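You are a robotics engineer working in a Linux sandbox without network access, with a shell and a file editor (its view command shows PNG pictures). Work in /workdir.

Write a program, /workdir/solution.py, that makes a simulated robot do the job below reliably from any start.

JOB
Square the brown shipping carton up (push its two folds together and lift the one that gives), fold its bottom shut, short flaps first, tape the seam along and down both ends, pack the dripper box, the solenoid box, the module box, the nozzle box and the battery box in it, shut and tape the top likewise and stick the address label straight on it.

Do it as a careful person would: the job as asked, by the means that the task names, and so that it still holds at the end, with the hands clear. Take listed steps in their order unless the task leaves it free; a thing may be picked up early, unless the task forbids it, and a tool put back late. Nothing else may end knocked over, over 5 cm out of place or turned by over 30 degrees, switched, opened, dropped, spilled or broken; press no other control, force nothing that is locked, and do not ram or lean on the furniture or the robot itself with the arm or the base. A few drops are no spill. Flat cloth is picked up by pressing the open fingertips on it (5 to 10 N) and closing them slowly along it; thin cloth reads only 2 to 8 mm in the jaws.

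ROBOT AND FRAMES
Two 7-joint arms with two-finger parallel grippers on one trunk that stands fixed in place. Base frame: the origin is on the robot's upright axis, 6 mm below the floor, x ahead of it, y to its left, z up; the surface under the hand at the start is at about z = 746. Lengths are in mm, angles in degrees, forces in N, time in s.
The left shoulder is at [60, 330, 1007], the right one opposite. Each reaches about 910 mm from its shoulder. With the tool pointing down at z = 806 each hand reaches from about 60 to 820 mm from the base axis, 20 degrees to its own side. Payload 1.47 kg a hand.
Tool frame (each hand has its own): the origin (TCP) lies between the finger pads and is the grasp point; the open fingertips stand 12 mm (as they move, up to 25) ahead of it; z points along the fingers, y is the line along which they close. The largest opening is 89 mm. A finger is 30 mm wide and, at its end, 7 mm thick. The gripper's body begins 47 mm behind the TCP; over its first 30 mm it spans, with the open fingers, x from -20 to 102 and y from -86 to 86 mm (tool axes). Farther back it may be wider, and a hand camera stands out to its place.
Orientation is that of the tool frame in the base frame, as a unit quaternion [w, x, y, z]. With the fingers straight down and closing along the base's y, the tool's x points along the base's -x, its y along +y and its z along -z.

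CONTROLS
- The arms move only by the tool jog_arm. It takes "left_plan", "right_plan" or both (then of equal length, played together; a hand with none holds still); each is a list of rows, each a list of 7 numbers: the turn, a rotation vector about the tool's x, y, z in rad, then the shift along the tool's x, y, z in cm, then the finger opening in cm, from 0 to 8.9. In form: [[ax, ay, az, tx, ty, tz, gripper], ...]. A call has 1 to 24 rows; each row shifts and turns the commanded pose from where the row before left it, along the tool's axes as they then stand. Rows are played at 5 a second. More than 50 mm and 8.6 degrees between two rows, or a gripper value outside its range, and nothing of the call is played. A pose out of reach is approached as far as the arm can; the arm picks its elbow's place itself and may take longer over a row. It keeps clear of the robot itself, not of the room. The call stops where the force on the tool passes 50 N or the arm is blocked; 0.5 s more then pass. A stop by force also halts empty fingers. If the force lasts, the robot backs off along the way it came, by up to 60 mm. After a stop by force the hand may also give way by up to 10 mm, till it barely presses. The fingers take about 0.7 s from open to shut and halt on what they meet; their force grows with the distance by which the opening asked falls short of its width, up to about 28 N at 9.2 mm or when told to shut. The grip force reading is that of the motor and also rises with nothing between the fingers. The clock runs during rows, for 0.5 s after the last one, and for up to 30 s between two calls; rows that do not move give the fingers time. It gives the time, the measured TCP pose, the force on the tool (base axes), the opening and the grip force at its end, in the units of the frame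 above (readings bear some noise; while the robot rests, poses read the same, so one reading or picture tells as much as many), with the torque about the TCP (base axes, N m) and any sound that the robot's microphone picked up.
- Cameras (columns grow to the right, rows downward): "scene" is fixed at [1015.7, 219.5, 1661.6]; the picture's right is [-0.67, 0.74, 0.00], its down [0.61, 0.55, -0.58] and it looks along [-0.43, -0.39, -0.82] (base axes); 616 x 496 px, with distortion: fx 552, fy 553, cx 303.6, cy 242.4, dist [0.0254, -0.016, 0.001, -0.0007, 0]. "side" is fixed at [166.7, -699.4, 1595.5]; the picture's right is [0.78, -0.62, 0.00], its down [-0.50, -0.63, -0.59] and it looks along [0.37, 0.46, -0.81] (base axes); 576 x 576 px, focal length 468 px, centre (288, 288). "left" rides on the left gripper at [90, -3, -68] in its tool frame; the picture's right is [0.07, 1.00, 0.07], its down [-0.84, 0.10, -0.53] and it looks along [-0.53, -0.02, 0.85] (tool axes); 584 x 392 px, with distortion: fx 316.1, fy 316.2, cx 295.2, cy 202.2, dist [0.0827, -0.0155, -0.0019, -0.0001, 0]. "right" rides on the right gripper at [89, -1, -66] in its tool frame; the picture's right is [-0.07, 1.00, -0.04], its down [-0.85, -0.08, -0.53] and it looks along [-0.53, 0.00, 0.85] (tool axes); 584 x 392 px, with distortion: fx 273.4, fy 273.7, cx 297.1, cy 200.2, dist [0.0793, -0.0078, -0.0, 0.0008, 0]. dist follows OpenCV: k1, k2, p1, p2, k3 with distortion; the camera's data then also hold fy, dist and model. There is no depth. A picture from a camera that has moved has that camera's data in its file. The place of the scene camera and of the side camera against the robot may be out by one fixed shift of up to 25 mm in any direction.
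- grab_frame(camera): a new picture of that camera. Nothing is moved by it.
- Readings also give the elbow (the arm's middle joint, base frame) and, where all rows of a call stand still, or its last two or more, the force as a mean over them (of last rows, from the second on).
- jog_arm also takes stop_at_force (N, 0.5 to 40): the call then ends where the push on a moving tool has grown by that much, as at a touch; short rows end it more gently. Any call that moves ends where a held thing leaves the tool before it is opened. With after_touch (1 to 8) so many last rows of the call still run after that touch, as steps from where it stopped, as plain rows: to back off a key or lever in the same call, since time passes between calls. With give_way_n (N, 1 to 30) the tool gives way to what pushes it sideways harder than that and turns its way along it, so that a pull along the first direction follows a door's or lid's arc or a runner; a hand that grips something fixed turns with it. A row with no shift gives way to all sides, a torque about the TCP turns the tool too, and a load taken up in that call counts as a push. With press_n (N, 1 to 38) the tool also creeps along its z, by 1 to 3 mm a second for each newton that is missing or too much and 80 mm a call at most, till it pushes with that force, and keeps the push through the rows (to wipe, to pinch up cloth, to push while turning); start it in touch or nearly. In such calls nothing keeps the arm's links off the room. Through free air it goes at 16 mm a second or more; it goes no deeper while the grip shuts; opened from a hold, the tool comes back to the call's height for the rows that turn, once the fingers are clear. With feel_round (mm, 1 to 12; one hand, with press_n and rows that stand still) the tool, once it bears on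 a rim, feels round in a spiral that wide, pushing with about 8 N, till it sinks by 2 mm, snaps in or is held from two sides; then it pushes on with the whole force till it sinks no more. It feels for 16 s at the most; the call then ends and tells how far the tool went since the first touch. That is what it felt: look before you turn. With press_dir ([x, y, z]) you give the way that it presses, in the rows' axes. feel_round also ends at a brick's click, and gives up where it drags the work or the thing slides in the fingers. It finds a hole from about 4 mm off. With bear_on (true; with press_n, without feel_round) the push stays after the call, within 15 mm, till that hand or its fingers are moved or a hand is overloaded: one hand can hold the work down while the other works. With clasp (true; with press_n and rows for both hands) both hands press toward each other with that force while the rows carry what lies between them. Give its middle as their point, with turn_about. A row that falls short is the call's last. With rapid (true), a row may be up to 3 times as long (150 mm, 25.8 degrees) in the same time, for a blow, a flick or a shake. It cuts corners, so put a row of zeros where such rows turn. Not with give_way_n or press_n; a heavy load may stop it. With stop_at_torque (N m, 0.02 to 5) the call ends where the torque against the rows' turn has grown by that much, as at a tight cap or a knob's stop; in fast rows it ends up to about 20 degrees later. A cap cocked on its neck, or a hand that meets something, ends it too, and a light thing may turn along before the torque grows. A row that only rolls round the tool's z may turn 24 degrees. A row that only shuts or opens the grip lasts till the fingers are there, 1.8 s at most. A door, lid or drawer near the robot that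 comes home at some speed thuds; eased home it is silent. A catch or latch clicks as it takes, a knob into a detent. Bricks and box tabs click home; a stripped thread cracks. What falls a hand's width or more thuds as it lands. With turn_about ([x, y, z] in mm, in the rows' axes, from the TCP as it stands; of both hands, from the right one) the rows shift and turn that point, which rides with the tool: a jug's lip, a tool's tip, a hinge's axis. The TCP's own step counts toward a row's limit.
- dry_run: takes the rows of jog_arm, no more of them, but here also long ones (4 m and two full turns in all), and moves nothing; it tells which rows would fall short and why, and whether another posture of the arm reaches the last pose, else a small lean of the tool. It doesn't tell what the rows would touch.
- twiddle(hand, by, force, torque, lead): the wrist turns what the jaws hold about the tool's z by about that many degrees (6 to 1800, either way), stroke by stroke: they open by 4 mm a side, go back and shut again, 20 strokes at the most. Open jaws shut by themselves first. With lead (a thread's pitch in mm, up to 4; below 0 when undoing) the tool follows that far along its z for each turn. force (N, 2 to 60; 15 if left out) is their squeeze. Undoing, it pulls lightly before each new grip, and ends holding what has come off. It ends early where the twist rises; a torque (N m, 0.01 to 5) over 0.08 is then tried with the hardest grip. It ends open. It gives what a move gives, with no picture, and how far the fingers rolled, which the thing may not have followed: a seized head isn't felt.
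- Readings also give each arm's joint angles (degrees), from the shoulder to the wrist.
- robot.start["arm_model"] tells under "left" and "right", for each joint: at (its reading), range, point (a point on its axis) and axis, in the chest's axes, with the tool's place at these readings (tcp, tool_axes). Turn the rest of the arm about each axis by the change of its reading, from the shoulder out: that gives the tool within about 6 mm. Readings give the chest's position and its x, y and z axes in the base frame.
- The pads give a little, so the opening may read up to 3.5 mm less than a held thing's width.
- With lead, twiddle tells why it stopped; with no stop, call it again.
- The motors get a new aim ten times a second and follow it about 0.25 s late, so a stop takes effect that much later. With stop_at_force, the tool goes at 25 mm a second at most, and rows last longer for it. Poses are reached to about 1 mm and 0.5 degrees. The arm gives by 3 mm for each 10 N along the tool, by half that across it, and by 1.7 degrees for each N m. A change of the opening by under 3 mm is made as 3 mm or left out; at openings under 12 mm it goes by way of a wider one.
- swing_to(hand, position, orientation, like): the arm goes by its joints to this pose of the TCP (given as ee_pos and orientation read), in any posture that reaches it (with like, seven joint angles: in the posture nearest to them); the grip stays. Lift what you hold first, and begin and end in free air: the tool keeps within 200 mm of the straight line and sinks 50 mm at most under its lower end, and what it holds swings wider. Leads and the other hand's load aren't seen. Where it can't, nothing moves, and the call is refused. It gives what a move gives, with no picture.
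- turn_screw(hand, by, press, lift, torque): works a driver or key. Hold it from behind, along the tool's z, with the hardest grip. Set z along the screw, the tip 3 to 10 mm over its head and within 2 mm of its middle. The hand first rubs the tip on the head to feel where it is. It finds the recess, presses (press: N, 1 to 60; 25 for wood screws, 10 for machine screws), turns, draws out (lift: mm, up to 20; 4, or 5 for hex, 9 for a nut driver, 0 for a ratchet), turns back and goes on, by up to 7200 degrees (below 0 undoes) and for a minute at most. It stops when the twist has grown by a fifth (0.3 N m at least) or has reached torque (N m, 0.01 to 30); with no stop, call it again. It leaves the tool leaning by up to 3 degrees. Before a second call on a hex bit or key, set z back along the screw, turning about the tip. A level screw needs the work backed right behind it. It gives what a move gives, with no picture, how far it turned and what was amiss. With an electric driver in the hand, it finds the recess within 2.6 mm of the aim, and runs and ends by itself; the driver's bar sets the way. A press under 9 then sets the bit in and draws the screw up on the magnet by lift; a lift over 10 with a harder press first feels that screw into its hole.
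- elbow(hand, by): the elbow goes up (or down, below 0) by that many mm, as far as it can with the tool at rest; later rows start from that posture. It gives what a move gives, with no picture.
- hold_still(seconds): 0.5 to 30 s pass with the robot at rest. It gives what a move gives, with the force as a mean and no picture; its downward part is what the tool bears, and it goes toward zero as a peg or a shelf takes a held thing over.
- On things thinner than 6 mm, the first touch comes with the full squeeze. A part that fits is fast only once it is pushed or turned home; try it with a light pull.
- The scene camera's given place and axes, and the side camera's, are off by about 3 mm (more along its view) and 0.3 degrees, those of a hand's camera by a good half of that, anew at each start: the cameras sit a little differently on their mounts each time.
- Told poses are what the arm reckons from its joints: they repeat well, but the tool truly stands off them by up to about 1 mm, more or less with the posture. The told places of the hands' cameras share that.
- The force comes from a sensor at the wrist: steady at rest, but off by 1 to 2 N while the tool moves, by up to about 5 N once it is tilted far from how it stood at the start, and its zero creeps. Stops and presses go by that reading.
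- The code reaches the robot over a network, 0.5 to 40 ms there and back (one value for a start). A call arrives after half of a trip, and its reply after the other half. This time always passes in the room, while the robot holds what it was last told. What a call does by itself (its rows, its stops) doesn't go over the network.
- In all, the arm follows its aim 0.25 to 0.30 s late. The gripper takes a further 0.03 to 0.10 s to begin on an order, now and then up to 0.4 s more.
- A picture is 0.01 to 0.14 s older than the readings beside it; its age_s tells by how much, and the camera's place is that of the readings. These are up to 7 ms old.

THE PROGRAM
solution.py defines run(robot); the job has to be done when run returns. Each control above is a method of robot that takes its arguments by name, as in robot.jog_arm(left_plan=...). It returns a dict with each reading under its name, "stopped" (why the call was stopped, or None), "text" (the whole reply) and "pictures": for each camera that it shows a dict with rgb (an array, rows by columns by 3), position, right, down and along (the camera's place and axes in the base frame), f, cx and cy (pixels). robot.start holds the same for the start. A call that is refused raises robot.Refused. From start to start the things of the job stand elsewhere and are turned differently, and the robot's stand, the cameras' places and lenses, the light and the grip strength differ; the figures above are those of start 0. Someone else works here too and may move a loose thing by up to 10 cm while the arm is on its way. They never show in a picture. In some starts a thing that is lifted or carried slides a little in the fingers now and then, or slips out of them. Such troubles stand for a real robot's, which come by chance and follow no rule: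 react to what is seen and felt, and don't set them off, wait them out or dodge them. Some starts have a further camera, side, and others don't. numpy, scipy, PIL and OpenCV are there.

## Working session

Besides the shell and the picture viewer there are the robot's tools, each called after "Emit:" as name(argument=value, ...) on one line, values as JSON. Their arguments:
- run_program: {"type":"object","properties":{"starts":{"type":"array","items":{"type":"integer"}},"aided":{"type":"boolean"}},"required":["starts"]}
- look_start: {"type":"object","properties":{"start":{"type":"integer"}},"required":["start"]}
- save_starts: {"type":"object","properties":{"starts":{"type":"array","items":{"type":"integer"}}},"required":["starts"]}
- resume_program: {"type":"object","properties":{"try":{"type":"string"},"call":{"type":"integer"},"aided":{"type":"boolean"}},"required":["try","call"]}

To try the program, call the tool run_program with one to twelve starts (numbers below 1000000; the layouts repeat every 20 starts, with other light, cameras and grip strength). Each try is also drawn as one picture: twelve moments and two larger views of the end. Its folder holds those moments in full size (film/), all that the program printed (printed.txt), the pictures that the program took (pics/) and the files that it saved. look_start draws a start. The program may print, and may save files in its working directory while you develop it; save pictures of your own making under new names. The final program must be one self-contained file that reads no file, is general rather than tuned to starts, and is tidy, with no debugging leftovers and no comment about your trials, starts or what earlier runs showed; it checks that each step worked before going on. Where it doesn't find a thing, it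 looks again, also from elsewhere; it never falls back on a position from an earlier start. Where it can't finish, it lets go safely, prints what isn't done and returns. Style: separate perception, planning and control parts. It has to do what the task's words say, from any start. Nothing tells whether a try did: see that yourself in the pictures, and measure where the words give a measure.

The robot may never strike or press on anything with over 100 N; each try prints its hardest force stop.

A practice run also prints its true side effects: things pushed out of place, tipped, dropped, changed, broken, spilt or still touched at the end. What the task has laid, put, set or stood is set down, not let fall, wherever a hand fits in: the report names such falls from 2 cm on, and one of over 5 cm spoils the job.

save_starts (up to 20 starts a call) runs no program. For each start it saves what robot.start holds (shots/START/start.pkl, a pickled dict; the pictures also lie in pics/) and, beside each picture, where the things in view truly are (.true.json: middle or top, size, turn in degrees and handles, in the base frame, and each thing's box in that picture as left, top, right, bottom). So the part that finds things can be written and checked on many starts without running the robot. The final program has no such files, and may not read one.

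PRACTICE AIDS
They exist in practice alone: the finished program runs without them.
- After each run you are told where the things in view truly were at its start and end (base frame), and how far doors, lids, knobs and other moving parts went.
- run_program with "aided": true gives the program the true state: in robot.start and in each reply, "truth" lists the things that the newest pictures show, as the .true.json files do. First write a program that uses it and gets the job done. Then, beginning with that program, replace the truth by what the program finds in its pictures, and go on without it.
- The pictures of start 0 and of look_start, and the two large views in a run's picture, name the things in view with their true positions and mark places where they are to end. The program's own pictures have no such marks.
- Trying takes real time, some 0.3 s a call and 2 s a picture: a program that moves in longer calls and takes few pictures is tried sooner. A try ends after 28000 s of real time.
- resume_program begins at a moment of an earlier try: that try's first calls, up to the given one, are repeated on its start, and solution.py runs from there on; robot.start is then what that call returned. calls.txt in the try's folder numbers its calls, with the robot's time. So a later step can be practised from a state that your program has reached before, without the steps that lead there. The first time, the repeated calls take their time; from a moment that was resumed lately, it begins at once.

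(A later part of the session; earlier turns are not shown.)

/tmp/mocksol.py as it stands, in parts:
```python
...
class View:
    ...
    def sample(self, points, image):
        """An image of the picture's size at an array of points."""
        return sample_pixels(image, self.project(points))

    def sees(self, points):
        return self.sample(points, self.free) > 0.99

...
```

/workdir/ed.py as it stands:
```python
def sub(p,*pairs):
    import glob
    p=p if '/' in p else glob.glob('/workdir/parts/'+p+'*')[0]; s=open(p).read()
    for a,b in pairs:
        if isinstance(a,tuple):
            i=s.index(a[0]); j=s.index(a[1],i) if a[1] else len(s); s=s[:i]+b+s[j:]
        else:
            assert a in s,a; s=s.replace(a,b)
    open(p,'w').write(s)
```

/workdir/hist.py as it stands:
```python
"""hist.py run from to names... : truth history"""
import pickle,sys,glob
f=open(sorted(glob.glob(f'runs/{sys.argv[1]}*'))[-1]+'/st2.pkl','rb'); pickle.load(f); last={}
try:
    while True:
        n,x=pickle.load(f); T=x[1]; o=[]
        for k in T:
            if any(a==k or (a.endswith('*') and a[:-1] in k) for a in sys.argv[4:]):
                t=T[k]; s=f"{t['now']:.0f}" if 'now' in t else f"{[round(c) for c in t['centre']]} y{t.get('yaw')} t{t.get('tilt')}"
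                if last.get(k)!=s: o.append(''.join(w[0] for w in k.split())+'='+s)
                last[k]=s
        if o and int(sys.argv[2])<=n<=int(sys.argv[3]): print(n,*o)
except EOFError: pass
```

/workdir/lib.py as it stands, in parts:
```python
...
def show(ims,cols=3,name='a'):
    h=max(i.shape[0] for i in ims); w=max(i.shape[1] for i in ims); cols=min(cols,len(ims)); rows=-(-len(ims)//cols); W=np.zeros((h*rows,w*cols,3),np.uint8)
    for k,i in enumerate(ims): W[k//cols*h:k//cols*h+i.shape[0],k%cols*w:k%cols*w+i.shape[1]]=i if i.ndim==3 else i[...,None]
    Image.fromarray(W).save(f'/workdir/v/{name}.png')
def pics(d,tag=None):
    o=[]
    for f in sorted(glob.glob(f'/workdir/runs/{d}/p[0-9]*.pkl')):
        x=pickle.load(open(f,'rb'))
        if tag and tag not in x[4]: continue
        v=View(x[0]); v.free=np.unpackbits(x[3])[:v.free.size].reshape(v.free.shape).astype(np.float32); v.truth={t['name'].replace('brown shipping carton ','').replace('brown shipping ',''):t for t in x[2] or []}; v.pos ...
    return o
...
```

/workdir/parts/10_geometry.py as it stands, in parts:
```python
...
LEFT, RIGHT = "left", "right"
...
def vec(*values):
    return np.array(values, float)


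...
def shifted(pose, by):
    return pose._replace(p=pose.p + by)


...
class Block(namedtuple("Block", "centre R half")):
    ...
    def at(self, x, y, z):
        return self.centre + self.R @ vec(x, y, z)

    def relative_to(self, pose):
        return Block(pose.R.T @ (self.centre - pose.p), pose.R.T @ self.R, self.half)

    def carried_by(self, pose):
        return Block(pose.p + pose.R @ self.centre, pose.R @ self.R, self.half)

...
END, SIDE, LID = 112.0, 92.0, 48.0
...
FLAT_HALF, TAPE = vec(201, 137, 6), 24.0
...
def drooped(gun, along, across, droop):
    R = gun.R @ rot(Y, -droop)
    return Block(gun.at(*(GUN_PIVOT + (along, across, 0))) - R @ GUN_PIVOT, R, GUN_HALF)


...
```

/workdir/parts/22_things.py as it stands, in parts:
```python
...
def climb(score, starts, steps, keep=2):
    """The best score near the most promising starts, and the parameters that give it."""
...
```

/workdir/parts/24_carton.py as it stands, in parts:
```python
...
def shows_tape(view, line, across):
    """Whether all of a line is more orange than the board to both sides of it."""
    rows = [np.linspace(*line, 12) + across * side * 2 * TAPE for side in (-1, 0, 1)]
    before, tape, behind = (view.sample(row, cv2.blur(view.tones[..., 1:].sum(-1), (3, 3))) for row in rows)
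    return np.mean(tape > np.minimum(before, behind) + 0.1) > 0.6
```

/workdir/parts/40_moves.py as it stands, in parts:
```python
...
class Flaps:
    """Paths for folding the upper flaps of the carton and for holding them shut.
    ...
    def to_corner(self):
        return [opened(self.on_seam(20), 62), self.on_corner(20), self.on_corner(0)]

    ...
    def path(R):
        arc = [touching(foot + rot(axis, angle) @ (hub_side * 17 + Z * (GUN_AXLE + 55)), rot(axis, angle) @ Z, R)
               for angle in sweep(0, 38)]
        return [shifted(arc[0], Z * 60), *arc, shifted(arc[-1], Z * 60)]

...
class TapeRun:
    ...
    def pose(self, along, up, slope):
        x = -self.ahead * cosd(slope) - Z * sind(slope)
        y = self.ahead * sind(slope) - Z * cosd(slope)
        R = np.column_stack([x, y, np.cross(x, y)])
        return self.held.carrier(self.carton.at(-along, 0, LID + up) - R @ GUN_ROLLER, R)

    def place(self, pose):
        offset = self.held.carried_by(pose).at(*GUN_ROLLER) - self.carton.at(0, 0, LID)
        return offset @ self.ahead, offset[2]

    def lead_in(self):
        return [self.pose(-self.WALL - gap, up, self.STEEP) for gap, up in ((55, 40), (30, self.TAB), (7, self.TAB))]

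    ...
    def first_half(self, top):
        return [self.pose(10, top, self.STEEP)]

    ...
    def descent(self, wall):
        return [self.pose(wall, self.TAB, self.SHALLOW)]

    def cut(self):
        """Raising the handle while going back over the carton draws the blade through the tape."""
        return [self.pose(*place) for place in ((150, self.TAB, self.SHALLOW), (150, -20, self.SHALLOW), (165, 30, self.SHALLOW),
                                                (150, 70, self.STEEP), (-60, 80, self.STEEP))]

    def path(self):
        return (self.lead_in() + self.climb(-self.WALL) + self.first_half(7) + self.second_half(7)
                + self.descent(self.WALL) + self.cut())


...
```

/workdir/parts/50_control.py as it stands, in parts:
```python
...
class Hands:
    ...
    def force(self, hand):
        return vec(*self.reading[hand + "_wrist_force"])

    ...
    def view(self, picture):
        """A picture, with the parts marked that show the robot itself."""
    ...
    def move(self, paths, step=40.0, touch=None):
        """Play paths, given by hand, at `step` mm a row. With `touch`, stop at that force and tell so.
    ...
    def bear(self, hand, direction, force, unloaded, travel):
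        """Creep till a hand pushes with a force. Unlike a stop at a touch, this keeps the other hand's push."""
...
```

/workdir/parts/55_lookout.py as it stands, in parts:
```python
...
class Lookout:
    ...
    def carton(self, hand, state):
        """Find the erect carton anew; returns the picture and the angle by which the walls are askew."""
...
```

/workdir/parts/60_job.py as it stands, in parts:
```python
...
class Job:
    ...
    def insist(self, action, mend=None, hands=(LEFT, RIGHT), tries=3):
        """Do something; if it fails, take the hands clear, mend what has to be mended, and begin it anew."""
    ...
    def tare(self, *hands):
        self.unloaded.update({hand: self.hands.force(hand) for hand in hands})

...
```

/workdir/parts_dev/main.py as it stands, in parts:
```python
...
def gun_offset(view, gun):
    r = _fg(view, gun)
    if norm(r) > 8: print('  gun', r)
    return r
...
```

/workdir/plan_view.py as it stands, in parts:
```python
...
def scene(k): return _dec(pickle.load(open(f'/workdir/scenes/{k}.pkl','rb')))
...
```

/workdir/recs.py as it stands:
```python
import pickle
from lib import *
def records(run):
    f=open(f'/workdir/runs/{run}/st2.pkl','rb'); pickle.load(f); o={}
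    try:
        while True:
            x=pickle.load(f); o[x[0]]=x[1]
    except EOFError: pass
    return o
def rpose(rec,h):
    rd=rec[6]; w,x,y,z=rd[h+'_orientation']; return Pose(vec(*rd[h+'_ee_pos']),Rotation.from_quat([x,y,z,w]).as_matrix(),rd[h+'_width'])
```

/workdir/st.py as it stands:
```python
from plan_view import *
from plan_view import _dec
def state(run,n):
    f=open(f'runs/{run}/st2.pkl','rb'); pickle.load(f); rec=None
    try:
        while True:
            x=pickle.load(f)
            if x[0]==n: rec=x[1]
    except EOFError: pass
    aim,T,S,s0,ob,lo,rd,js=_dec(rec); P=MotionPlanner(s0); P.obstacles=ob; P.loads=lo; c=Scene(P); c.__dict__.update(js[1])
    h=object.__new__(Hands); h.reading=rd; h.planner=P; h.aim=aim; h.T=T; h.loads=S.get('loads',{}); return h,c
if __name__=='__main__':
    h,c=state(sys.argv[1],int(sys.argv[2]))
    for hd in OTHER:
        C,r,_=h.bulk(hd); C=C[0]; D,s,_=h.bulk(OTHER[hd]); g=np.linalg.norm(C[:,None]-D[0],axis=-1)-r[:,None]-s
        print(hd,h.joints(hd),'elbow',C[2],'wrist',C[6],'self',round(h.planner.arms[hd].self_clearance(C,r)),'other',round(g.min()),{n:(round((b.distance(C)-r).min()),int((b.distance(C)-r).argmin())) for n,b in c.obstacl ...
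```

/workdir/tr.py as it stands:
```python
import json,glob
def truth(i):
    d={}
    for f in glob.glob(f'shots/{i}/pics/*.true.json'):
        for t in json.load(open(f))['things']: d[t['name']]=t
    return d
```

```bash
cd /workdir && python3 hist.py 062_start44 400 450 'red*' | tr '\n' ';' | sed 's/rtg=//g'; echo; grep -a "gun \[" runs/062_start44/printed.txt | cut -c1-200; W=70 ./tr 062_44 403 418; python3 -c "
from lib import *
P=pics('062_start44','present_gun'); P=[v for v in P if 'take_gun' not in v.tag]
print([v.file[-15:] for v in P]); show([v.rgb for v in P],3)"
```

```text
401 [445, -556, 778] y-26.0 t0;402 [446, -555, 786] y-26.0 t3;403 [445, -557, 878] y-27.0 t15;404 [500, -613, 900] y-26.0 t17;405 [565, -656, 948] y-26.0 t20;406 [639, -670, 1041] y-24.0 t26;407 [704, -639, 1182] y-21.0 t34;408 [702, -565, 1126] y-7.0 t57;409 [671, -516, 1111] y0.0 t77;410 [575, -467, 1142] y0.0 t100;411 [526, -457, 1150] y-3.0 t103;412 [488, -451, 1135] y-9.0 t101;413 [469, -433, 1093] y-38.0 t94;414 [462, -386, 1028] y-122.0 t86;416 [462, -386, 1029] y-122.0 t86;417 [462, -340, 950] y-119.0 t87;418 [463, -336, 950] y-119.0 t87;419 [463, -333, 950] y-119.0 t87;420 [462, -330, 950] y-119.0 t87;421 [462, -327, 950] y-118.0 t87;422 [462, -326, 951] y-115.0 t87;423 [462, -324, 950] y-115.0 t86;424 [462, -323, 951] y-113.0 t86;425 [462, -322, 951] y-112.0 t86;426 [462, -322, 951] y-111.0 t86;427 [462, -321, 951] y-111.0 t86;428 [462, -321, 951] y-110.0 t86;429 [459, -292, 1001] y-120.0 t86;430 [458, -291, 1001] y-119.0 t86;431 [451, -197, 1001] y-123.0 t86;432 [451, -197, 1001] y-124.0 t86;434 [451, -197, 1001] y-123.0 t86;437 [440, -73, 1002] y-92.0 t86;438 [431, 40, 962] y-90.0 t87;439 [431, 37, 961] y-90.0 t87;440 [431, 34, 962] y-90.0 t87;441 [431, 31, 961] y-90.0 t87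;443 [431, 30, 962] y-90.0 t87;444 [431, 30, 961] y-90.0 t87;445 [431, 29, 961] y-90.0 t87;446 [431, 28, 961] y-90.0 t87;447 [431, 28, 937] y-90.0 t87;448 [437, -21, 1044] y-97.0 t87;449 [457, -265, 1073] y-126.0 t86;450 [458, -264, 1073] y-126.0 t86;
#354 batt; #395 fold;   gun [-2.1  0.1 15.4]
#403 t698 take_gun.shift | r [ 382.6 -545.4 889.4] F[-0.5 -0.4 -3.5] w
#404 t699 swing present_gun._approach | r [ 437.5 -602.8 913. ] F[-0.3
#405 t700 swing present_gun._approach | r [ 502.5 -646.7 961.8] F[-0.4
#406 t701 swing present_gun._approach | r [ 575.7 -662.5 1051.5] F[ 0.
#407 t702 swing present_gun._approach | r [ 639.6 -633.9 1184.7] F[-1.
#408 t703 swing present_gun._approach | r [ 642.9 -572.4 1152.6] F[-0.
#409 t704 swing present_gun._approach | r [ 625.4 -525.4 1155.4] F[-0.
#410 t706 swing present_gun._approach | r [ 556.7 -465.9 1204.1] F[-0.
#411 t707 swing present_gun._approach | r [ 518.2 -450.4 1214.5] F[-1.
#412 t708 swing present_gun._approach | r [ 489.9 -439.7 1199.1] F[-0.
#413 t709 swing present_gun._approach | r [ 476.2 -416.1 1155.4] F[-0.
#414 t710 swing present_gun._approach | r [ 468.6 -363.4 1088.8] F[-0.
#415 pic right
#416 t711 lay_tape.bear | l [452.5 -76.9 867.6] F[-1.5 3.7 19.5] w57.7
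#417 t713 lay_tape.move | r [ 469.3 -316.7 1010.6] F[-0.6 -0.7 -3.2] w
#418 t714 lay_tape.bear | r [ 469.5 -312.6 1009.7] F[-0.5 -0.4 -3.5] w
['p0138_right.pkl', 'p0415_right.pkl', 'p0512_right.pkl']
```

View /workdir/v/a.png

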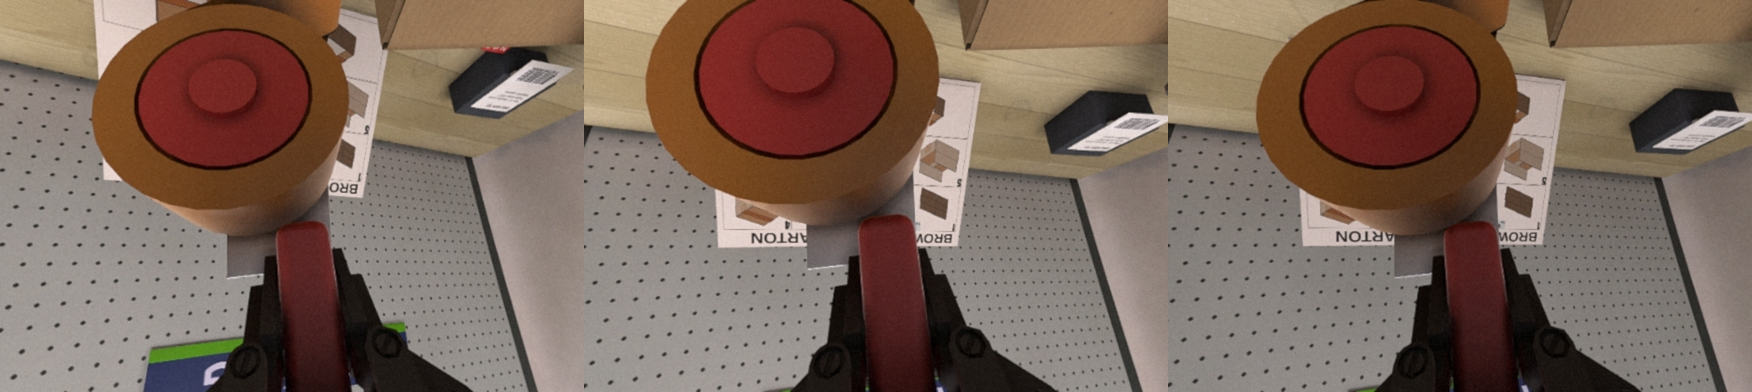

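```bash
cd /workdir && cat > t_droop.py <<'E'
from st import *
from recs import *
for d in sorted(x.split('/')[-1] for g in sys.argv[1:] for x in glob.glob('runs/'+g)):
    first=None
    for v in pics(d,'present_gun'):
        n=int(v.file.split('/p')[-1][:4])
        if 'picture' in v.tag: continue
        h,c=state(d,n)
        if 'take_gun' in v.tag: first=gun_offset(v,c.obstacles['gun']); continue
        _,gun,grasp=h.loads[RIGHT]; held=gun.relative_to(grasp); g=held.carried_by(h.pose(RIGHT)); m=gun_offset(v,g); t=h.T['red tape gun']
        tilt=math.degrees(math.acos(-g.R[2,2])); true=(t['tilt']-tilt)/math.sin(math.radians(85))
        try: later=[state(d,n+k)[0].T['red tape gun']['tilt'] for k in (2,12,14)]
        except: later=0
        print(d[:3],d[9:],n,'lean',round(math.degrees(math.acos(-grasp.R[2,2]))),'first',first,'now',m,'true droop',round(true,1),'true shift',(t['centre']-drooped(g,0,0,true).centre)@g.R,later)
E
python3 t_droop.py '057*' '061*' '062*' '065*'
```

```text
057 54 104 lean 44 first [0.7 0.  0.1] now [ 2.1  0.2 -0.7] true droop 3.9 true shift [ 1.  -1.3 -0.3] [93, 92, 92]
057 54 370 lean 44 first [ 0.9 -0.2 -1.3] now [ 0.2  0.2 -1.6] true droop 2.4 true shift [-1.2 -0.4  1.1] [92, 92, 92]
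057 55 133 lean 44 first [-2.2 -1.4  0.3] now [-3.2 -0.2  1.8] true droop 3.9 true shift [-0.9 -1.3 -0.1] [91, 91, 91]
057 55 414 lean 44 first [-1.9 -0.9  0.6] now [-1.  -0.3  1.7] true droop 3.2 true shift [ 1.6 -1.3  0.2] [92, 91, 91]
057 56 112 lean 44 first [-0.2 -1.3  1.4] now [-2.4 -1.   3.1] true droop 2.3 true shift [-1.  -2.2  0.9] [90, 91, 90]
057 57 122 lean 44 first [1.  0.1 1.2] now [1.4 0.6 3.9] true droop 4.9 true shift [ 2.1 -0.4  1.5] [93, 93, 92]
057 57 409 lean 44 first [-0.5 -0.1  2.6] now [1.5 0.3 2.6] true droop 3.1 true shift [ 1.8 -0.1  0.6] [91, 91, 91]
061 40 105 lean 44 first [-0.2  0.3  1.7] now [-1.3  1.1  4.9] true droop 3.0 true shift [ 1.4 -1.2  0.3] [91, 91, 91]
061 40 366 lean 44 first [-0.1  0.2  1.5] now [-2.9  1.6  3.3] true droop 2.1 true shift [-1.1 -1.  -0.8] [90, 90, 90]
061 41 145 lean 44 first [0.4 0.2 2.1] now [ 0.4 -0.1  0.9] true droop 1.9 true shift [ 1.4 -1.1  0.1] [90, 90, 90]
061 59 123 lean 44 first [ 0.2 -0.6  1.3] now [0.3 0.  5.8] true droop 4.0 true shift [ 0.9 -0.3  1. ] [92, 92, 92]
061 59 389 lean 44 first [-1.3 -0.   1.4] now [-1.  -0.2  3.5] true droop 2.1 true shift [-1.2 -1.1  0.6] [90, 90, 90]
062 44 138 lean 44 first [-0.2  0.6  1.4] now [-2.4  0.2  5.3] true droop 4.0 true shift [ 1.  -0.4  0.3] [92, 92, 91]
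062 44 415 lean 28 first [-1.2  0.2  1.9] now [-2.1  0.1 15.4] true droop 14.0 true shift [ 0.9 -0.3  0.9] [87, 86, 86]
062 44 512 lean 44 first [0.1 0.2 1.6] now [-1.8  0.4  4.3] true droop 2.7 true shift [ 1.5 -0.5  0.1] [91, 91, 91]
062 47 119 lean 44 first [-0.6 -0.5  1.2] now [-1.3 -1.   2.5] true droop 0.8 true shift [ 0.2 -0.7  2. ] [89, 89, 90]
062 47 387 lean 44 first [-0.6 -0.3  1.3] now [-1.2 -0.8  1.6] true droop -0.1 true shift [ 0.6 -0.4  1.5] [88, 89, 89]
062 49 110 lean 44 first [1.7 1.8 0.9] now [-0.7 -0.8  5.6] true droop 4.8 true shift [-0.3  0.   2.2] [92, 92, 92]
065 63 173 lean 44 first [3.  0.4 1.4] now [ 2.8  0.7 -0. ] true droop 1.0 true shift [-0.2 -0.6  1. ] [89, 90, 90]
065 63 456 lean 44 first [ 0.1 -1.3  3.4] now [-1.7  0.5 10.9] true droop 8.6 true shift [ 0.5 -1.6  6.5] [9, 0, 1]
065 63 474 lean 44 first [ 1.6 -0.5  0.4] now [-1.2  0.6  0.8] true droop 0.8 true shift [ 0.1 -1.   0.8] [89, 89, 90]
```

```bash
cd /workdir && python3 - <<'E'
from ed import sub
sub('40',(('    def first_half(self','    def descent('),'''    def first_half(self):
        return [self.pose(along, 7, self.STEEP) for along in np.linspace(-85, 10, 5)]

    def second_half(self):
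        return [self.pose(*place) for place in np.linspace((10, 7, self.STEEP), (100, 7, self.SHALLOW), 8)]

    def round_edge(self, top):
        places = ((111, top), (120, top + 4), (129, top + 1), (137, top - 8), (137, -18))
        return [self.pose(along, up, self.SHALLOW) for along, up in places]

'''),
('''self.first_half(7) + self.second_half(7)
                + self.descent''','''self.first_half() + self.second_half() + self.round_edge(4)
                + self.descent'''))
sub('10',('vec(-40, 16.5, 18), 46','vec(-40, 16.5, 18), 46.5'))
sub('60',('play if droop > 0.3 * play else 1','np.clip(droop, 2.5, play)'),
(('    def lay_tape(self','        hands.move({RIGHT: way.cut()}'),'''    def roll_along(self, path):
        """Lead the gun's roller along the lid. The tape takes only under a firm push, so that is mended after each stretch."""
        hands = self.hands
        for before, pose in zip(path, path[1:]):
            hands.bear(RIGHT, -Z, 8.5, self.unloaded[RIGHT], 12)
            hands.move({RIGHT: shifted(pose, hands.aim[RIGHT].p - before.p)}, step=7)

    def lay_tape(self):
        hands, flaps = self.hands, Flaps(self.scene.carton)
        way = self.insist(self.present_gun, hands=[RIGHT], tries=4)
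        hands.bear(LEFT, -Z, 20, self.unloaded[LEFT], 16)

        hands.move({RIGHT: way.lead_in()}, step=25)
        self.tare(RIGHT)
        hands.bear(RIGHT, way.ahead, 7, self.unloaded[RIGHT], 32)
        hands.move({RIGHT: way.climb(way.place(hands.aim[RIGHT])[0])}, step=6)
        self.roll_along(way.first_half())

        hands.move({LEFT: flaps.to_corner()}, step=18)
        hands.bear(LEFT, -Z, 20, self.unloaded[LEFT], 26)
        self.roll_along(way.second_half())
        hands.move({RIGHT: way.round_edge(way.place(hands.aim[RIGHT])[1])}, step=7)
        hands.bear(RIGHT, -way.ahead, 7, hands.force(RIGHT), 32)
        hands.move({RIGHT: way.descent(way.place(hands.aim[RIGHT])[0])}, step=6)
'''))
sub('24',(('def shows_tape(',''),'''def shows_tape(view, line, across):
    """Whether all that is seen of a line is more orange than the board to both sides of it."""
    rows = np.array([np.linspace(*line, 50) + across * side * 2 * TAPE for side in (-1, 0, 1)])
    before, tape, behind = view.sample(rows, cv2.blur(view.tones[..., 1:].sum(-1), (5, 5)))
    shows_tape.r = (tape - np.minimum(before, behind))[view.sees(rows).all(0)]
    return np.sum((tape < np.minimum(before, behind) + 0.1) & view.sees(rows).all(0)) < 2
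'''))
sub('55',('LID - 20), carton.at(side * END, 0, LID - 36)','LID - 12), carton.at(side * END, 0, LID - 34)'),('carton.at(-100, 0, LID), carton.at(100, 0, LID)','carton.at(-102, 0, LID), carton.at(102, 0, LID)'))
E
tail -c 200 parts/24_carton.py | cat -A | tail -3; head -3 parts/30_planning.py; cat > t_tape.py <<'E'
from st import *
for d in sorted(x.split('/')[-1] for g in sys.argv[1:] for x in glob.glob('runs/'+g)):
    for v in pics(d,'tape_holds'):
        n=int(v.file.split('/p')[-1][:4]); C=state(d,n+1)[1].carton; s=-1 if 'left' in v.file else 1
        if 'carton' in v.tag: line=C.at(-102,0,LID),C.at(102,0,LID); print(f'\n{d} {n}',end='')
        else: line=C.at(s*END,0,LID-12),C.at(s*END,0,LID-34)
        ok=shows_tape(v,line,C.R[:,1]); r=shows_tape.r; print(f" | {'ok' if ok else 'NO'} {len(r)} {r.min():.2f} {np.median(r):.2f}",end='')
E
python3 t_tape.py '057*' '061*' '062*' '065*'
```

```text
nes[..., 1:].sum(-1), (5, 5)))$
    shows_tape.r = (tape - np.minimum(before, behind))[view.sees(rows).all(0)]$
    return np.sum((tape < np.minimum(before, behind) + 0.1) & view.sees(rows).all(0)) < 2$
# ======================================================================================
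# PLANNING
# ======================================================================================

057_start54 146 | ok 50 0.57 0.65 | ok 50 0.62 0.64 | ok 50 0.62 0.64
057_start54 416 | NO 50 0.01 0.63 | ok 50 0.62 0.64 | ok 50 0.54 0.55
057_start55 182 | ok 50 0.51 0.58 | ok 50 0.57 0.61 | ok 50 0.50 0.54
057_start55 463 | ok 50 0.52 0.56 | ok 50 0.48 0.53 | ok 50 0.53 0.54
057_start56 158 | ok 50 0.46 0.51 | ok 50 0.61 0.64 | ok 50 0.54 0.55
057_start57 168 | NO 50 0.01 0.52 | ok 50 0.45 0.46 | ok 50 0.57 0.59
057_start57 460 | ok 50 0.43 0.50 | ok 50 0.45 0.47 | ok 50 0.53 0.55
061_start40 154 | ok 50 0.50 0.56 | ok 50 0.55 0.55 | ok 50 0.72 0.74
061_start40 410 | ok 50 0.47 0.55 | ok 50 0.65 0.68 | ok 50 0.65 0.66
061_start41 190 | NO 50 -0.01 0.52 | ok 50 0.57 0.58 | ok 50 0.64 0.66
061_start59 168 | ok 50 0.45 0.52 | ok 50 0.57 0.58 | ok 50 0.57 0.59
061_start59 437 | ok 50 0.38 0.44 | ok 50 0.55 0.56 | ok 50 0.53 0.56
062_start44 186 | ok 50 0.57 0.63 | ok 50 0.63 0.64 | ok 50 0.50 0.51
062_start44 463 | NO 50 -0.01 0.01 | ok 50 0.62 0.65 | ok 50 0.56 0.60
062_start44 560 | ok 50 0.55 0.59 | ok 50 0.66 0.67 | ok 50 0.53 0.60
062_start47 164 | NO 50 0.00 0.51 | ok 50 0.54 0.58 | ok 50 0.53 0.54
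062_start47 431 | NO 50 -0.02 0.48 | ok 50 0.55 0.57 | ok 50 0.48 0.53
062_start49 158 | ok 50 0.53 0.64 | ok 50 0.60 0.68 | ok 50 0.59 0.61
065_start63 223 | ok 50 0.46 0.49 | ok 50 0.59 0.60 | ok 50 0.49 0.52
065_start63 521 | NO 50 -0.01 0.41 | ok 50 0.55 0.57 | ok 50 0.46 0.51
```

```bash
cd /workdir && sed -i '/shows_tape.r = /d; s/behind) + 0.1) & view/behind) + 0.15) \& view/' parts/24_carton.py && timeout 500 ./mk 9 11 13 2>&1 | tail; ./b ""
```

```text
9 FAIL pack > bring_in > take_box > lift_box TypeError('Lookout.survey.<locals>.lies() takes 3 positional arguments but 4 were given'  
11 FAIL pack > bring_in > take_box > lift_box TypeError('Lookout.survey.<locals>.lies() takes 3 positional arguments but 4 were given'  
13 FAIL pack > bring_in > take_box > lift_box TypeError('Lookout.survey.<locals>.lies() takes 3 positional arguments but 4 were given'  
0 of 3
```

```bash
cd /workdir && grep -n "def lies" parts_dev/*.py | cut -c1-160 && sed -i 's/def lies(\([a-z]*\), *\([a-z]*\), *\([a-z]*\))/def lies(\1, \2, \3, others)/' parts_dev/*.py && timeout 500 ./mk 9 11 13 2>&1 | tail; ./b ""
```

```text
parts_dev/mockjob.py:25:        def lies(view, name, box):
3 of 3
```

Emit:
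run_program(starts=[69,70,71,73], aided=true)

```text
start 69: the program ran to its end; ended at 881 s after 506 calls; force stops 0; side effects: none; picture: runs/066_start69/film.png
truly, at the start (base frame, mm): brown shipping carton middle [452.0, -217.0, 739.0], turned -102.0 degrees; dripper box middle [412.0, 201.0, 759.0], turned 101.0 degrees; brown shipping carton inside top [413.0, -209.0, 831.0], turned -102.0 degrees; solenoid box middle [573.0, 178.0, 761.0], turned -36.0 degrees; module box middle [389.0, 84.0, 755.0], turned -73.0 degrees; nozzle box middle [364.0, -49.0, 753.0], turned -88.0 degrees; battery box middle [557.0, 83.0, 749.0], turned 38.0 degrees; address label middle [654.0, 23.0, 813.0], turned -94.0 degrees; brown shipping carton back wall middle [414.0, -393.0, 750.0], turned to 178.0 degrees (shut 90.0, open 0.0); brown shipping carton left wall middle [456.0, -197.0, 746.0], turned to 2.0 degrees (shut 90.0, open 0.0); brown shipping carton back top flap middle [504.0, -412.0, 750.0], turned to 0.0 degrees (shut 90.0, open 0.0); brown shipping carton right wall middle [410.0, -413.0, 742.0], turned to 2.0 degrees (shut 90.0, open 0.0); brown shipping carton left top flap middle [541.0, -216.0, 746.0], turned to 0.0 degrees (shut 90.0, open 0.0); brown shipping carton front top flap middle [541.0, -236.0, 739.0], turned to 0.0 degrees (shut 90.0, open 0.0); brown shipping carton back bottom flap middle [325.0, -374.0, 750.0], turned to 0.0 degrees (shut 90.0, open 0.0); brown shipping carton right top flap middle [496.0, -431.0, 742.0], turned to -0.0 degrees (shut 90.0, open 0.0)
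truly, at the end (base frame, mm): brown shipping carton middle [529.0, -243.0, 785.0], turned -79.0 degrees; dripper box middle [481.0, -190.0, 766.0], turned -79.0 degrees; brown shipping carton inside top [439.0, -261.0, 745.0], turned -79.0 degrees; module box middle [402.0, -201.0, 763.0], turned 102.0 degrees; address label middle [481.0, -249.0, 833.0], turned -169.0 degrees; brown shipping carton left top flap middle [423.0, -193.0, 827.0], turned to 89.9 degrees (shut 90.0, open 0.0); brown shipping carton front top flap middle [484.0, -252.0, 830.0], turned to 90.2 degrees (shut 90.0, open 0.0); brown shipping carton back top flap middle [392.0, -264.0, 831.0], turned to 90.2 degrees (shut 90.0, open 0.0); brown shipping carton right top flap middle [452.0, -322.0, 827.0], turned to 89.9 degrees (shut 90.0, open 0.0); brown shipping carton left wall middle [416.0, -148.0, 785.0], turned to 91.9 degrees (shut 90.0, open 0.0); brown shipping carton back wall middle [347.0, -273.0, 785.0], turned to 88.1 degrees (shut 90.0, open 0.0); brown shipping carton left bottom flap middle [423.0, -193.0, 743.0], turned to 89.7 degrees (shut 90.0, open 0.0); brown shipping carton right wall middle [460.0, -367.0, 785.0], turned to 91.9 degrees (shut 90.0, open 0.0); brown shipping carton front bottom flap middle [484.0, -252.0, 739.0], turned to 90.0 degrees (shut 90.0, open 0.0); brown shipping carton back bottom flap middle [392.0, -264.0, 739.0], turned to 90.0 degrees (shut 90.0, open 0.0); brown shipping carton right bottom flap middle [452.0, -322.0, 743.0], turned to 89.7 degrees (shut 90.0, open 0.0)
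truly, parts that move: brown shipping carton back wall turns from 90 (shut) to 0 (open) degrees: 178 at the start, 45 to 178 on the way, 88.1 at the end; brown shipping carton left wall turns from 90 (shut) to 0 (open) degrees: 2 at the start, 2 to 135 on the way, 91.9 at the end; brown shipping carton back top flap turns from 90 (shut) to 0 (open) degrees: 0 at the start, -0.1 to 90.3 on the way, 90.2 at the end; brown shipping carton right wall turns from 90 (shut) to 0 (open) degrees: 2 at the start, 2 to 135 on the way, 91.9 at the end; brown shipping carton left top flap turns from 90 (shut) to 0 (open) degrees: 0 at the start, 0 to 98.9 on the way, 89.9 at the end; brown shipping carton front top flap turns from 90 (shut) to 0 (open) degrees: 0 at the start, -1.1 to 90.3 on the way, 90.2 at the end; brown shipping carton back bottom flap turns from 90 (shut) to 0 (open) degrees: 0 at the start, -0.8 to 90.3 on the way, 90 at the end; brown shipping carton right top flap turns from 90 (shut) to 0 (open) degrees: -0 at the start, -0.1 to 100.1 on the way, 89.9 at the end
#13 surv; #33 squa; #52 stan; #91 fold; #105 swing posture off by 22
#106 swing posture off by 23
#150 {'heard': 'snap'}
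#171 tape;   fit open [0.76] [2.4 6. ] [1.6 3.9]
#211 turn; #237 drip; #268 sole; #292 modu;   chose way to take th 6 
  chose room for the n 6 
#317 nozz;   chose way to take th 9 
  chose room for the b 9 
#337 batt; #378 fold; #436 {'heard': 'snap'}
#459 tape; #504 stic; #506 end, real 1295s cpu 64s

start 70: the program ran to its end; ended at 888 s after 522 calls; force stops 0; side effects: none; picture: runs/066_start70/film.png
truly, at the start (base frame, mm): brown shipping carton middle [565.0, -74.0, 747.0], turned -46.0 degrees; dripper box middle [529.0, 202.0, 764.0], turned -148.0 degrees; brown shipping carton inside top [537.0, -102.0, 838.0], turned -46.0 degrees; solenoid box middle [431.0, 136.0, 765.0], turned -68.0 degrees; module box middle [447.0, 363.0, 761.0], turned -95.0 degrees; nozzle box middle [448.0, 236.0, 759.0], turned -56.0 degrees; battery box middle [602.0, 315.0, 755.0], turned 112.0 degrees; address label middle [686.0, 202.0, 820.0], turned -100.0 degrees; brown shipping carton left bottom flap middle [488.0, -120.0, 754.0], turned to 0.0 degrees (shut 90.0, open 0.0); brown shipping carton front bottom flap middle [499.0, -138.0, 747.0], turned to 0.0 degrees (shut 90.0, open 0.0); brown shipping carton left wall middle [551.0, -60.0, 754.0], turned to 2.0 degrees (shut 90.0, open 0.0); brown shipping carton left top flap middle [614.0, 1.0, 754.0], turned to 0.0 degrees (shut 90.0, open 0.0); brown shipping carton front top flap middle [631.0, -10.0, 747.0], turned to 0.0 degrees (shut 90.0, open 0.0); brown shipping carton back bottom flap middle [625.0, -267.0, 757.0], turned to 0.0 degrees (shut 90.0, open 0.0); brown shipping carton back wall middle [690.0, -203.0, 757.0], turned to 178.0 degrees (shut 90.0, open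 0.0); brown shipping carton back top flap middle [756.0, -140.0, 757.0], turned to 0.0 degrees (shut 90.0, open 0.0)
truly, at the end (base frame, mm): brown shipping carton middle [634.0, -166.0, 792.0], turned -80.0 degrees; dripper box middle [582.0, -111.0, 771.0], turned 100.0 degrees; brown shipping carton inside top [543.0, -183.0, 753.0], turned -80.0 degrees; solenoid box middle [512.0, -124.0, 773.0], turned 102.0 degrees; module box middle [602.0, -212.0, 768.0], turned 102.0 degrees; nozzle box middle [537.0, -239.0, 766.0], turned -80.0 degrees; battery box middle [536.0, -223.0, 790.0], turned -80.0 degrees; address label middle [498.0, -188.0, 840.0], turned -170.0 degrees; brown shipping carton left top flap middle [531.0, -117.0, 834.0], turned to 89.9 degrees (shut 90.0, open 0.0); brown shipping carton back top flap middle [497.0, -189.0, 838.0], turned to 90.2 degrees (shut 90.0, open 0.0); brown shipping carton front top flap middle [589.0, -174.0, 838.0], turned to 90.2 degrees (shut 90.0, open 0.0); brown shipping carton right top flap middle [555.0, -247.0, 834.0], turned to 89.9 degrees (shut 90.0, open 0.0); brown shipping carton left wall middle [523.0, -72.0, 792.0], turned to 90.3 degrees (shut 90.0, open 0.0); brown shipping carton back wall middle [453.0, -197.0, 792.0], turned to 89.7 degrees (shut 90.0, open 0.0); brown shipping carton left bottom flap middle [531.0, -117.0, 750.0], turned to 89.7 degrees (shut 90.0, open 0.0); brown shipping carton back bottom flap middle [497.0, -189.0, 747.0], turned to 90.0 degrees (shut 90.0, open 0.0)
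truly, parts that move: brown shipping carton left bottom flap turns from 90 (shut) to 0 (open) degrees: 0 at the start, 0 to 115 on the way, 89.7 at the end; brown shipping carton front bottom flap turns from 90 (shut) to 0 (open) degrees: 0 at the start, 0 to 90.3 on the way, 90 at the end; brown shipping carton left wall turns from 90 (shut) to 0 (open) degrees: 2 at the start, 2 to 135 on the way, 90.3 at the end; brown shipping carton left top flap turns from 90 (shut) to 0 (open) degrees: 0 at the start, 0 to 97.7 on the way, 89.9 at the end; brown shipping carton front top flap turns from 90 (shut) to 0 (open) degrees: 0 at the start, -1.5 to 90.3 on the way, 90.2 at the end; brown shipping carton back bottom flap turns from 90 (shut) to 0 (open) degrees: 0 at the start, -0.2 to 90.3 on the way, 90 at the end; brown shipping carton back wall turns from 90 (shut) to 0 (open) degrees: 178 at the start, 45 to 178 on the way, 89.7 at the end; brown shipping carton back top flap turns from 90 (shut) to 0 (open) degrees: 0 at the start, 0 to 90.3 on the way, 90.2 at the end
#12 surv; #53 squa; #69 stan; #113 fold;   gun [-0.1  0.4 12.6]
#169 {'heard': 'snap'}
#189 tape; #222 turn; #241 drip; #267 sole; #294 modu; #321 nozz;   chose way to take th 5 
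  chose room for the b 5 
#345 batt; #388 fold; #445 {'heard': 'snap'}
#463 tape; #478 REFUSED swing_to it found no way there; nothing moved
#520 stic; #522 end, real 1274s cpu 42s

start 71: the program ran to its end; ended at 706 s after 397 calls; force stops 0; side effects: none; picture: runs/066_start71/film.png
truly, at the start (base frame, mm): brown shipping carton middle [616.0, -211.0, 750.0], turned -126.0 degrees; dripper box middle [599.0, 125.0, 768.0], turned 163.0 degrees; brown shipping carton inside top [584.0, -187.0, 842.0], turned -126.0 degrees; solenoid box middle [686.0, 226.0, 770.0], turned -174.0 degrees; module box middle [575.0, 250.0, 765.0], turned -90.0 degrees; nozzle box middle [717.0, -44.0, 763.0], turned 113.0 degrees; battery box middle [548.0, 26.0, 759.0], turned -83.0 degrees; address label middle [762.0, 97.0, 824.0], turned -110.0 degrees; brown shipping carton back bottom flap middle [437.0, -303.0, 761.0], turned to 0.0 degrees (shut 90.0, open 0.0); brown shipping carton right bottom flap middle [428.0, -321.0, 753.0], turned to -0.0 degrees (shut 90.0, open 0.0); brown shipping carton back wall middle [511.0, -356.0, 761.0], turned to 178.0 degrees (shut 90.0, open 0.0); brown shipping carton front bottom flap middle [542.0, -157.0, 750.0], turned to 0.0 degrees (shut 90.0, open 0.0); brown shipping carton left bottom flap middle [557.0, -143.0, 757.0], turned to 0.0 degrees (shut 90.0, open 0.0); brown shipping carton left wall middle [628.0, -194.0, 757.0], turned to 2.0 degrees (shut 90.0, open 0.0); brown shipping carton back top flap middle [585.0, -410.0, 761.0], turned to 0.0 degrees (shut 90.0, open 0.0); brown shipping carton front top flap middle [690.0, -264.0, 750.0], turned to 0.0 degrees (shut 90.0, open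 0.0)
truly, at the end (base frame, mm): brown shipping carton middle [621.0, -197.0, 796.0], turned -80.0 degrees; dripper box middle [575.0, -135.0, 775.0], turned -81.0 degrees; solenoid box middle [589.0, -233.0, 777.0], turned 102.0 degrees; module box middle [496.0, -264.0, 772.0], turned 97.0 degrees; nozzle box middle [498.0, -179.0, 771.0], turned 99.0 degrees; battery box middle [548.0, 26.0, 759.0], turned -83.0 degrees; address label middle [762.0, 97.0, 824.0], turned -110.0 degrees; brown shipping carton left top flap middle [512.0, -102.0, 883.0], turned to 1.4 degrees (shut 90.0, open 0.0); brown shipping carton left wall middle [511.0, -101.0, 796.0], turned to 90.1 degrees (shut 90.0, open 0.0); brown shipping carton front top flap middle [621.0, -197.0, 887.0], turned to -0.1 degrees (shut 90.0, open 0.0); brown shipping carton back top flap middle [440.0, -226.0, 887.0], turned to 1.1 degrees (shut 90.0, open 0.0); brown shipping carton left bottom flap middle [519.0, -146.0, 754.0], turned to 89.9 degrees (shut 90.0, open 0.0); label feeder middle [787.0, 88.0, 786.0], turned -110.0 degrees; brown shipping carton front bottom flap middle [576.0, -204.0, 750.0], turned to 90.2 degrees (shut 90.0, open 0.0); brown shipping carton back wall middle [440.0, -227.0, 796.0], turned to 89.9 degrees (shut 90.0, open 0.0); brown shipping carton back bottom flap middle [485.0, -219.0, 750.0], turned to 90.2 degrees (shut 90.0, open 0.0)
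truly, parts that move: brown shipping carton back bottom flap turns from 90 (shut) to 0 (open) degrees: 0 at the start, -0.8 to 90.3 on the way, 90.2 at the end; brown shipping carton right bottom flap turns from 90 (shut) to 0 (open) degrees: -0 at the start, -0.2 to 116.1 on the way, 89.9 at the end; brown shipping carton back wall turns from 90 (shut) to 0 (open) degrees: 178 at the start, 45 to 178 on the way, 89.9 at the end; brown shipping carton front bottom flap turns from 90 (shut) to 0 (open) degrees: 0 at the start, 0 to 90.3 on the way, 90.2 at the end; brown shipping carton left bottom flap turns from 90 (shut) to 0 (open) degrees: 0 at the start, 0 to 116.3 on the way, 89.9 at the end; brown shipping carton left wall turns from 90 (shut) to 0 (open) degrees: 2 at the start, 2 to 135 on the way, 90.1 at the end; brown shipping carton back top flap turns from 90 (shut) to 0 (open) degrees: 0 at the start, 0 to 2 on the way, 1.1 at the end; brown shipping carton front top flap turns from 90 (shut) to 0 (open) degrees: 0 at the start, -0.2 to 1.2 on the way, -0.1 at the end
#12 surv; #54 squa;   chose place to work  11 ([540.0, -165.0], -75)
#73 stan; #115 fold;   gun [-0.7 -1.4  8.2]
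trying again: the tape gun has slid in the fingers
#194 {'heard': 'snap'}
#211 tape; #240 turn;   #255 slid [-3.  -0.6  0.4]
#261 drip; #282 sole; #308 modu;   chose way to get hol 15 
#349 nozz;   close battery 583 [19.3 10.5] 13
trying again: the battery box has been moved
  close battery 634 [20.6 11.2] 12
trying again: the battery box has been moved
  close battery 572 [21.  11.9] 10
trying again: the battery box has been moved
  close battery 711 [22.  11.8] 12
trying again: the battery box has been moved
  close battery 630 [22.2 12.2] 10
EXC pack:2365 > insist:2031 > bring_in:2355 > take_box:2347 > lift_box:2325 Failed('the battery box has been moved') #395
#397 end, real 930s cpu 61s

start 73: the program ran to its end; ended at 862 s after 540 calls; force stops 0; side effects: none; picture: runs/066_start73/film.png
truly, at the start (base frame, mm): brown shipping carton middle [507.0, -64.0, 751.0], turned -61.0 degrees; dripper box middle [458.0, 293.0, 767.0], turned 1.0 degrees; brown shipping carton inside top [473.0, -83.0, 842.0], turned -61.0 degrees; solenoid box middle [679.0, 89.0, 769.0], turned 4.0 degrees; module box middle [528.0, 153.0, 765.0], turned -96.0 degrees; nozzle box middle [331.0, 362.0, 763.0], turned -140.0 degrees; battery box middle [431.0, 171.0, 759.0], turned 163.0 degrees; address label middle [639.0, 326.0, 824.0], turned -93.0 degrees; brown shipping carton left bottom flap middle [421.0, -89.0, 758.0], turned to 0.0 degrees (shut 90.0, open 0.0); brown shipping carton front bottom flap middle [428.0, -109.0, 751.0], turned to 0.0 degrees (shut 90.0, open 0.0); brown shipping carton back bottom flap middle [515.0, -266.0, 761.0], turned to 0.0 degrees (shut 90.0, open 0.0); label feeder middle [665.0, 325.0, 786.0],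 turned -93.0 degrees; brown shipping carton left wall middle [498.0, -47.0, 758.0], turned to 2.0 degrees (shut 90.0, open 0.0); brown shipping carton right bottom flap middle [528.0, -282.0, 754.0], turned to -0.0 degrees (shut 90.0, open 0.0); brown shipping carton back wall middle [595.0, -221.0, 761.0], turned to 178.0 degrees (shut 90.0, open 0.0); brown shipping carton right wall middle [605.0, -239.0, 754.0], turned to 2.0 degrees (shut 90.0, open 0.0)
truly, at the end (base frame, mm): brown shipping carton middle [573.0, -131.0, 796.0], turned -85.0 degrees; dripper box middle [532.0, -68.0, 775.0], turned -85.0 degrees; brown shipping carton inside top [482.0, -138.0, 757.0], turned -85.0 degrees; solenoid box middle [457.0, -77.0, 777.0], turned -85.0 degrees; module box middle [540.0, -192.0, 772.0], turned -84.0 degrees; nozzle box middle [463.0, -153.0, 769.0], turned -85.0 degrees; battery box middle [463.0, -147.0, 793.0], turned 95.0 degrees; address label middle [639.0, 326.0, 824.0], turned -93.0 degrees; brown shipping carton left top flap middle [476.0, -72.0, 838.0], turned to 90.0 degrees (shut 90.0, open 0.0); brown shipping carton front top flap middle [527.0, -134.0, 842.0], turned to 90.2 degrees (shut 90.0, open 0.0); brown shipping carton back top flap middle [435.0, -141.0, 842.0], turned to 90.2 degrees (shut 90.0, open 0.0); brown shipping carton left wall middle [472.0, -26.0, 796.0], turned to 90.1 degrees (shut 90.0, open 0.0); brown shipping carton right top flap middle [487.0, -204.0, 838.0], turned to 90.0 degrees (shut 90.0, open 0.0); brown shipping carton left bottom flap middle [476.0, -72.0, 754.0], turned to 89.7 degrees (shut 90.0, open 0.0); brown shipping carton front bottom flap middle [527.0, -134.0, 751.0], turned to 90.0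 degrees (shut 90.0, open 0.0); brown shipping carton back wall middle [390.0, -145.0, 796.0], turned to 89.9 degrees (shut 90.0, open 0.0)
truly, parts that move: brown shipping carton left bottom flap turns from 90 (shut) to 0 (open) degrees: 0 at the start, 0 to 115.9 on the way, 89.7 at the end; brown shipping carton front bottom flap turns from 90 (shut) to 0 (open) degrees: 0 at the start, 0 to 90.3 on the way, 90 at the end; brown shipping carton back bottom flap turns from 90 (shut) to 0 (open) degrees: 0 at the start, -0.8 to 90.3 on the way, 90 at the end; brown shipping carton left wall turns from 90 (shut) to 0 (open) degrees: 2 at the start, 2 to 135 on the way, 90.1 at the end; brown shipping carton right bottom flap turns from 90 (shut) to 0 (open) degrees: -0 at the start, -0.2 to 115.9 on the way, 89.7 at the end; brown shipping carton back wall turns from 90 (shut) to 0 (open) degrees: 178 at the start, 45 to 178 on the way, 89.9 at the end; brown shipping carton right wall turns from 90 (shut) to 0 (open) degrees: 2 at the start, 2 to 135 on the way, 90.1 at the end; brown shipping carton left top flap turns from 90 (shut) to 0 (open) degrees: 0 at the start, 0 to 99.3 on the way, 90 at the end
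#12 surv; #17 swing posture off by 16
#35 squa; #52 stan; #94 fold; #157 {'heard': 'snap'}
#175 tape; #203 turn; #222 drip; #244 sole; #266 modu;   #290 slid [ 0.4 -0.4  3.6]
#296 nozz; #322 batt; #359 {'stopped': 'stopped in row 1 (left hand): the held thing left the tool; the commanded pose is now the measured one'}
#362 fold; #420 {'heard': 'snap'}
#426 {'stopped': 'stopped (right hand): the held thing left the tool; the commanded pose is now the measured one', 'heard': 'thud', 'stopped (right hand)': 'the held thing left the tool; the commanded pose is now the measured one'}
#426 swing posture off by 32
trying again: the gun has slipped out of the fingers
trying again: the gun is not to be seen
trying again: the gun is not to be seen
trying again: the gun is not to be seen
trying again: the gun is not to be seen
EXC tape:2314 > insist:2030 > hold_shut_again:2310 > insist:2031 > return_gun:2272 > flat_gun:2229 > gun:1934 > locate:1923 Failed('the gun is not to be seen') #538
#540 end, real 1240s cpu 43s
```

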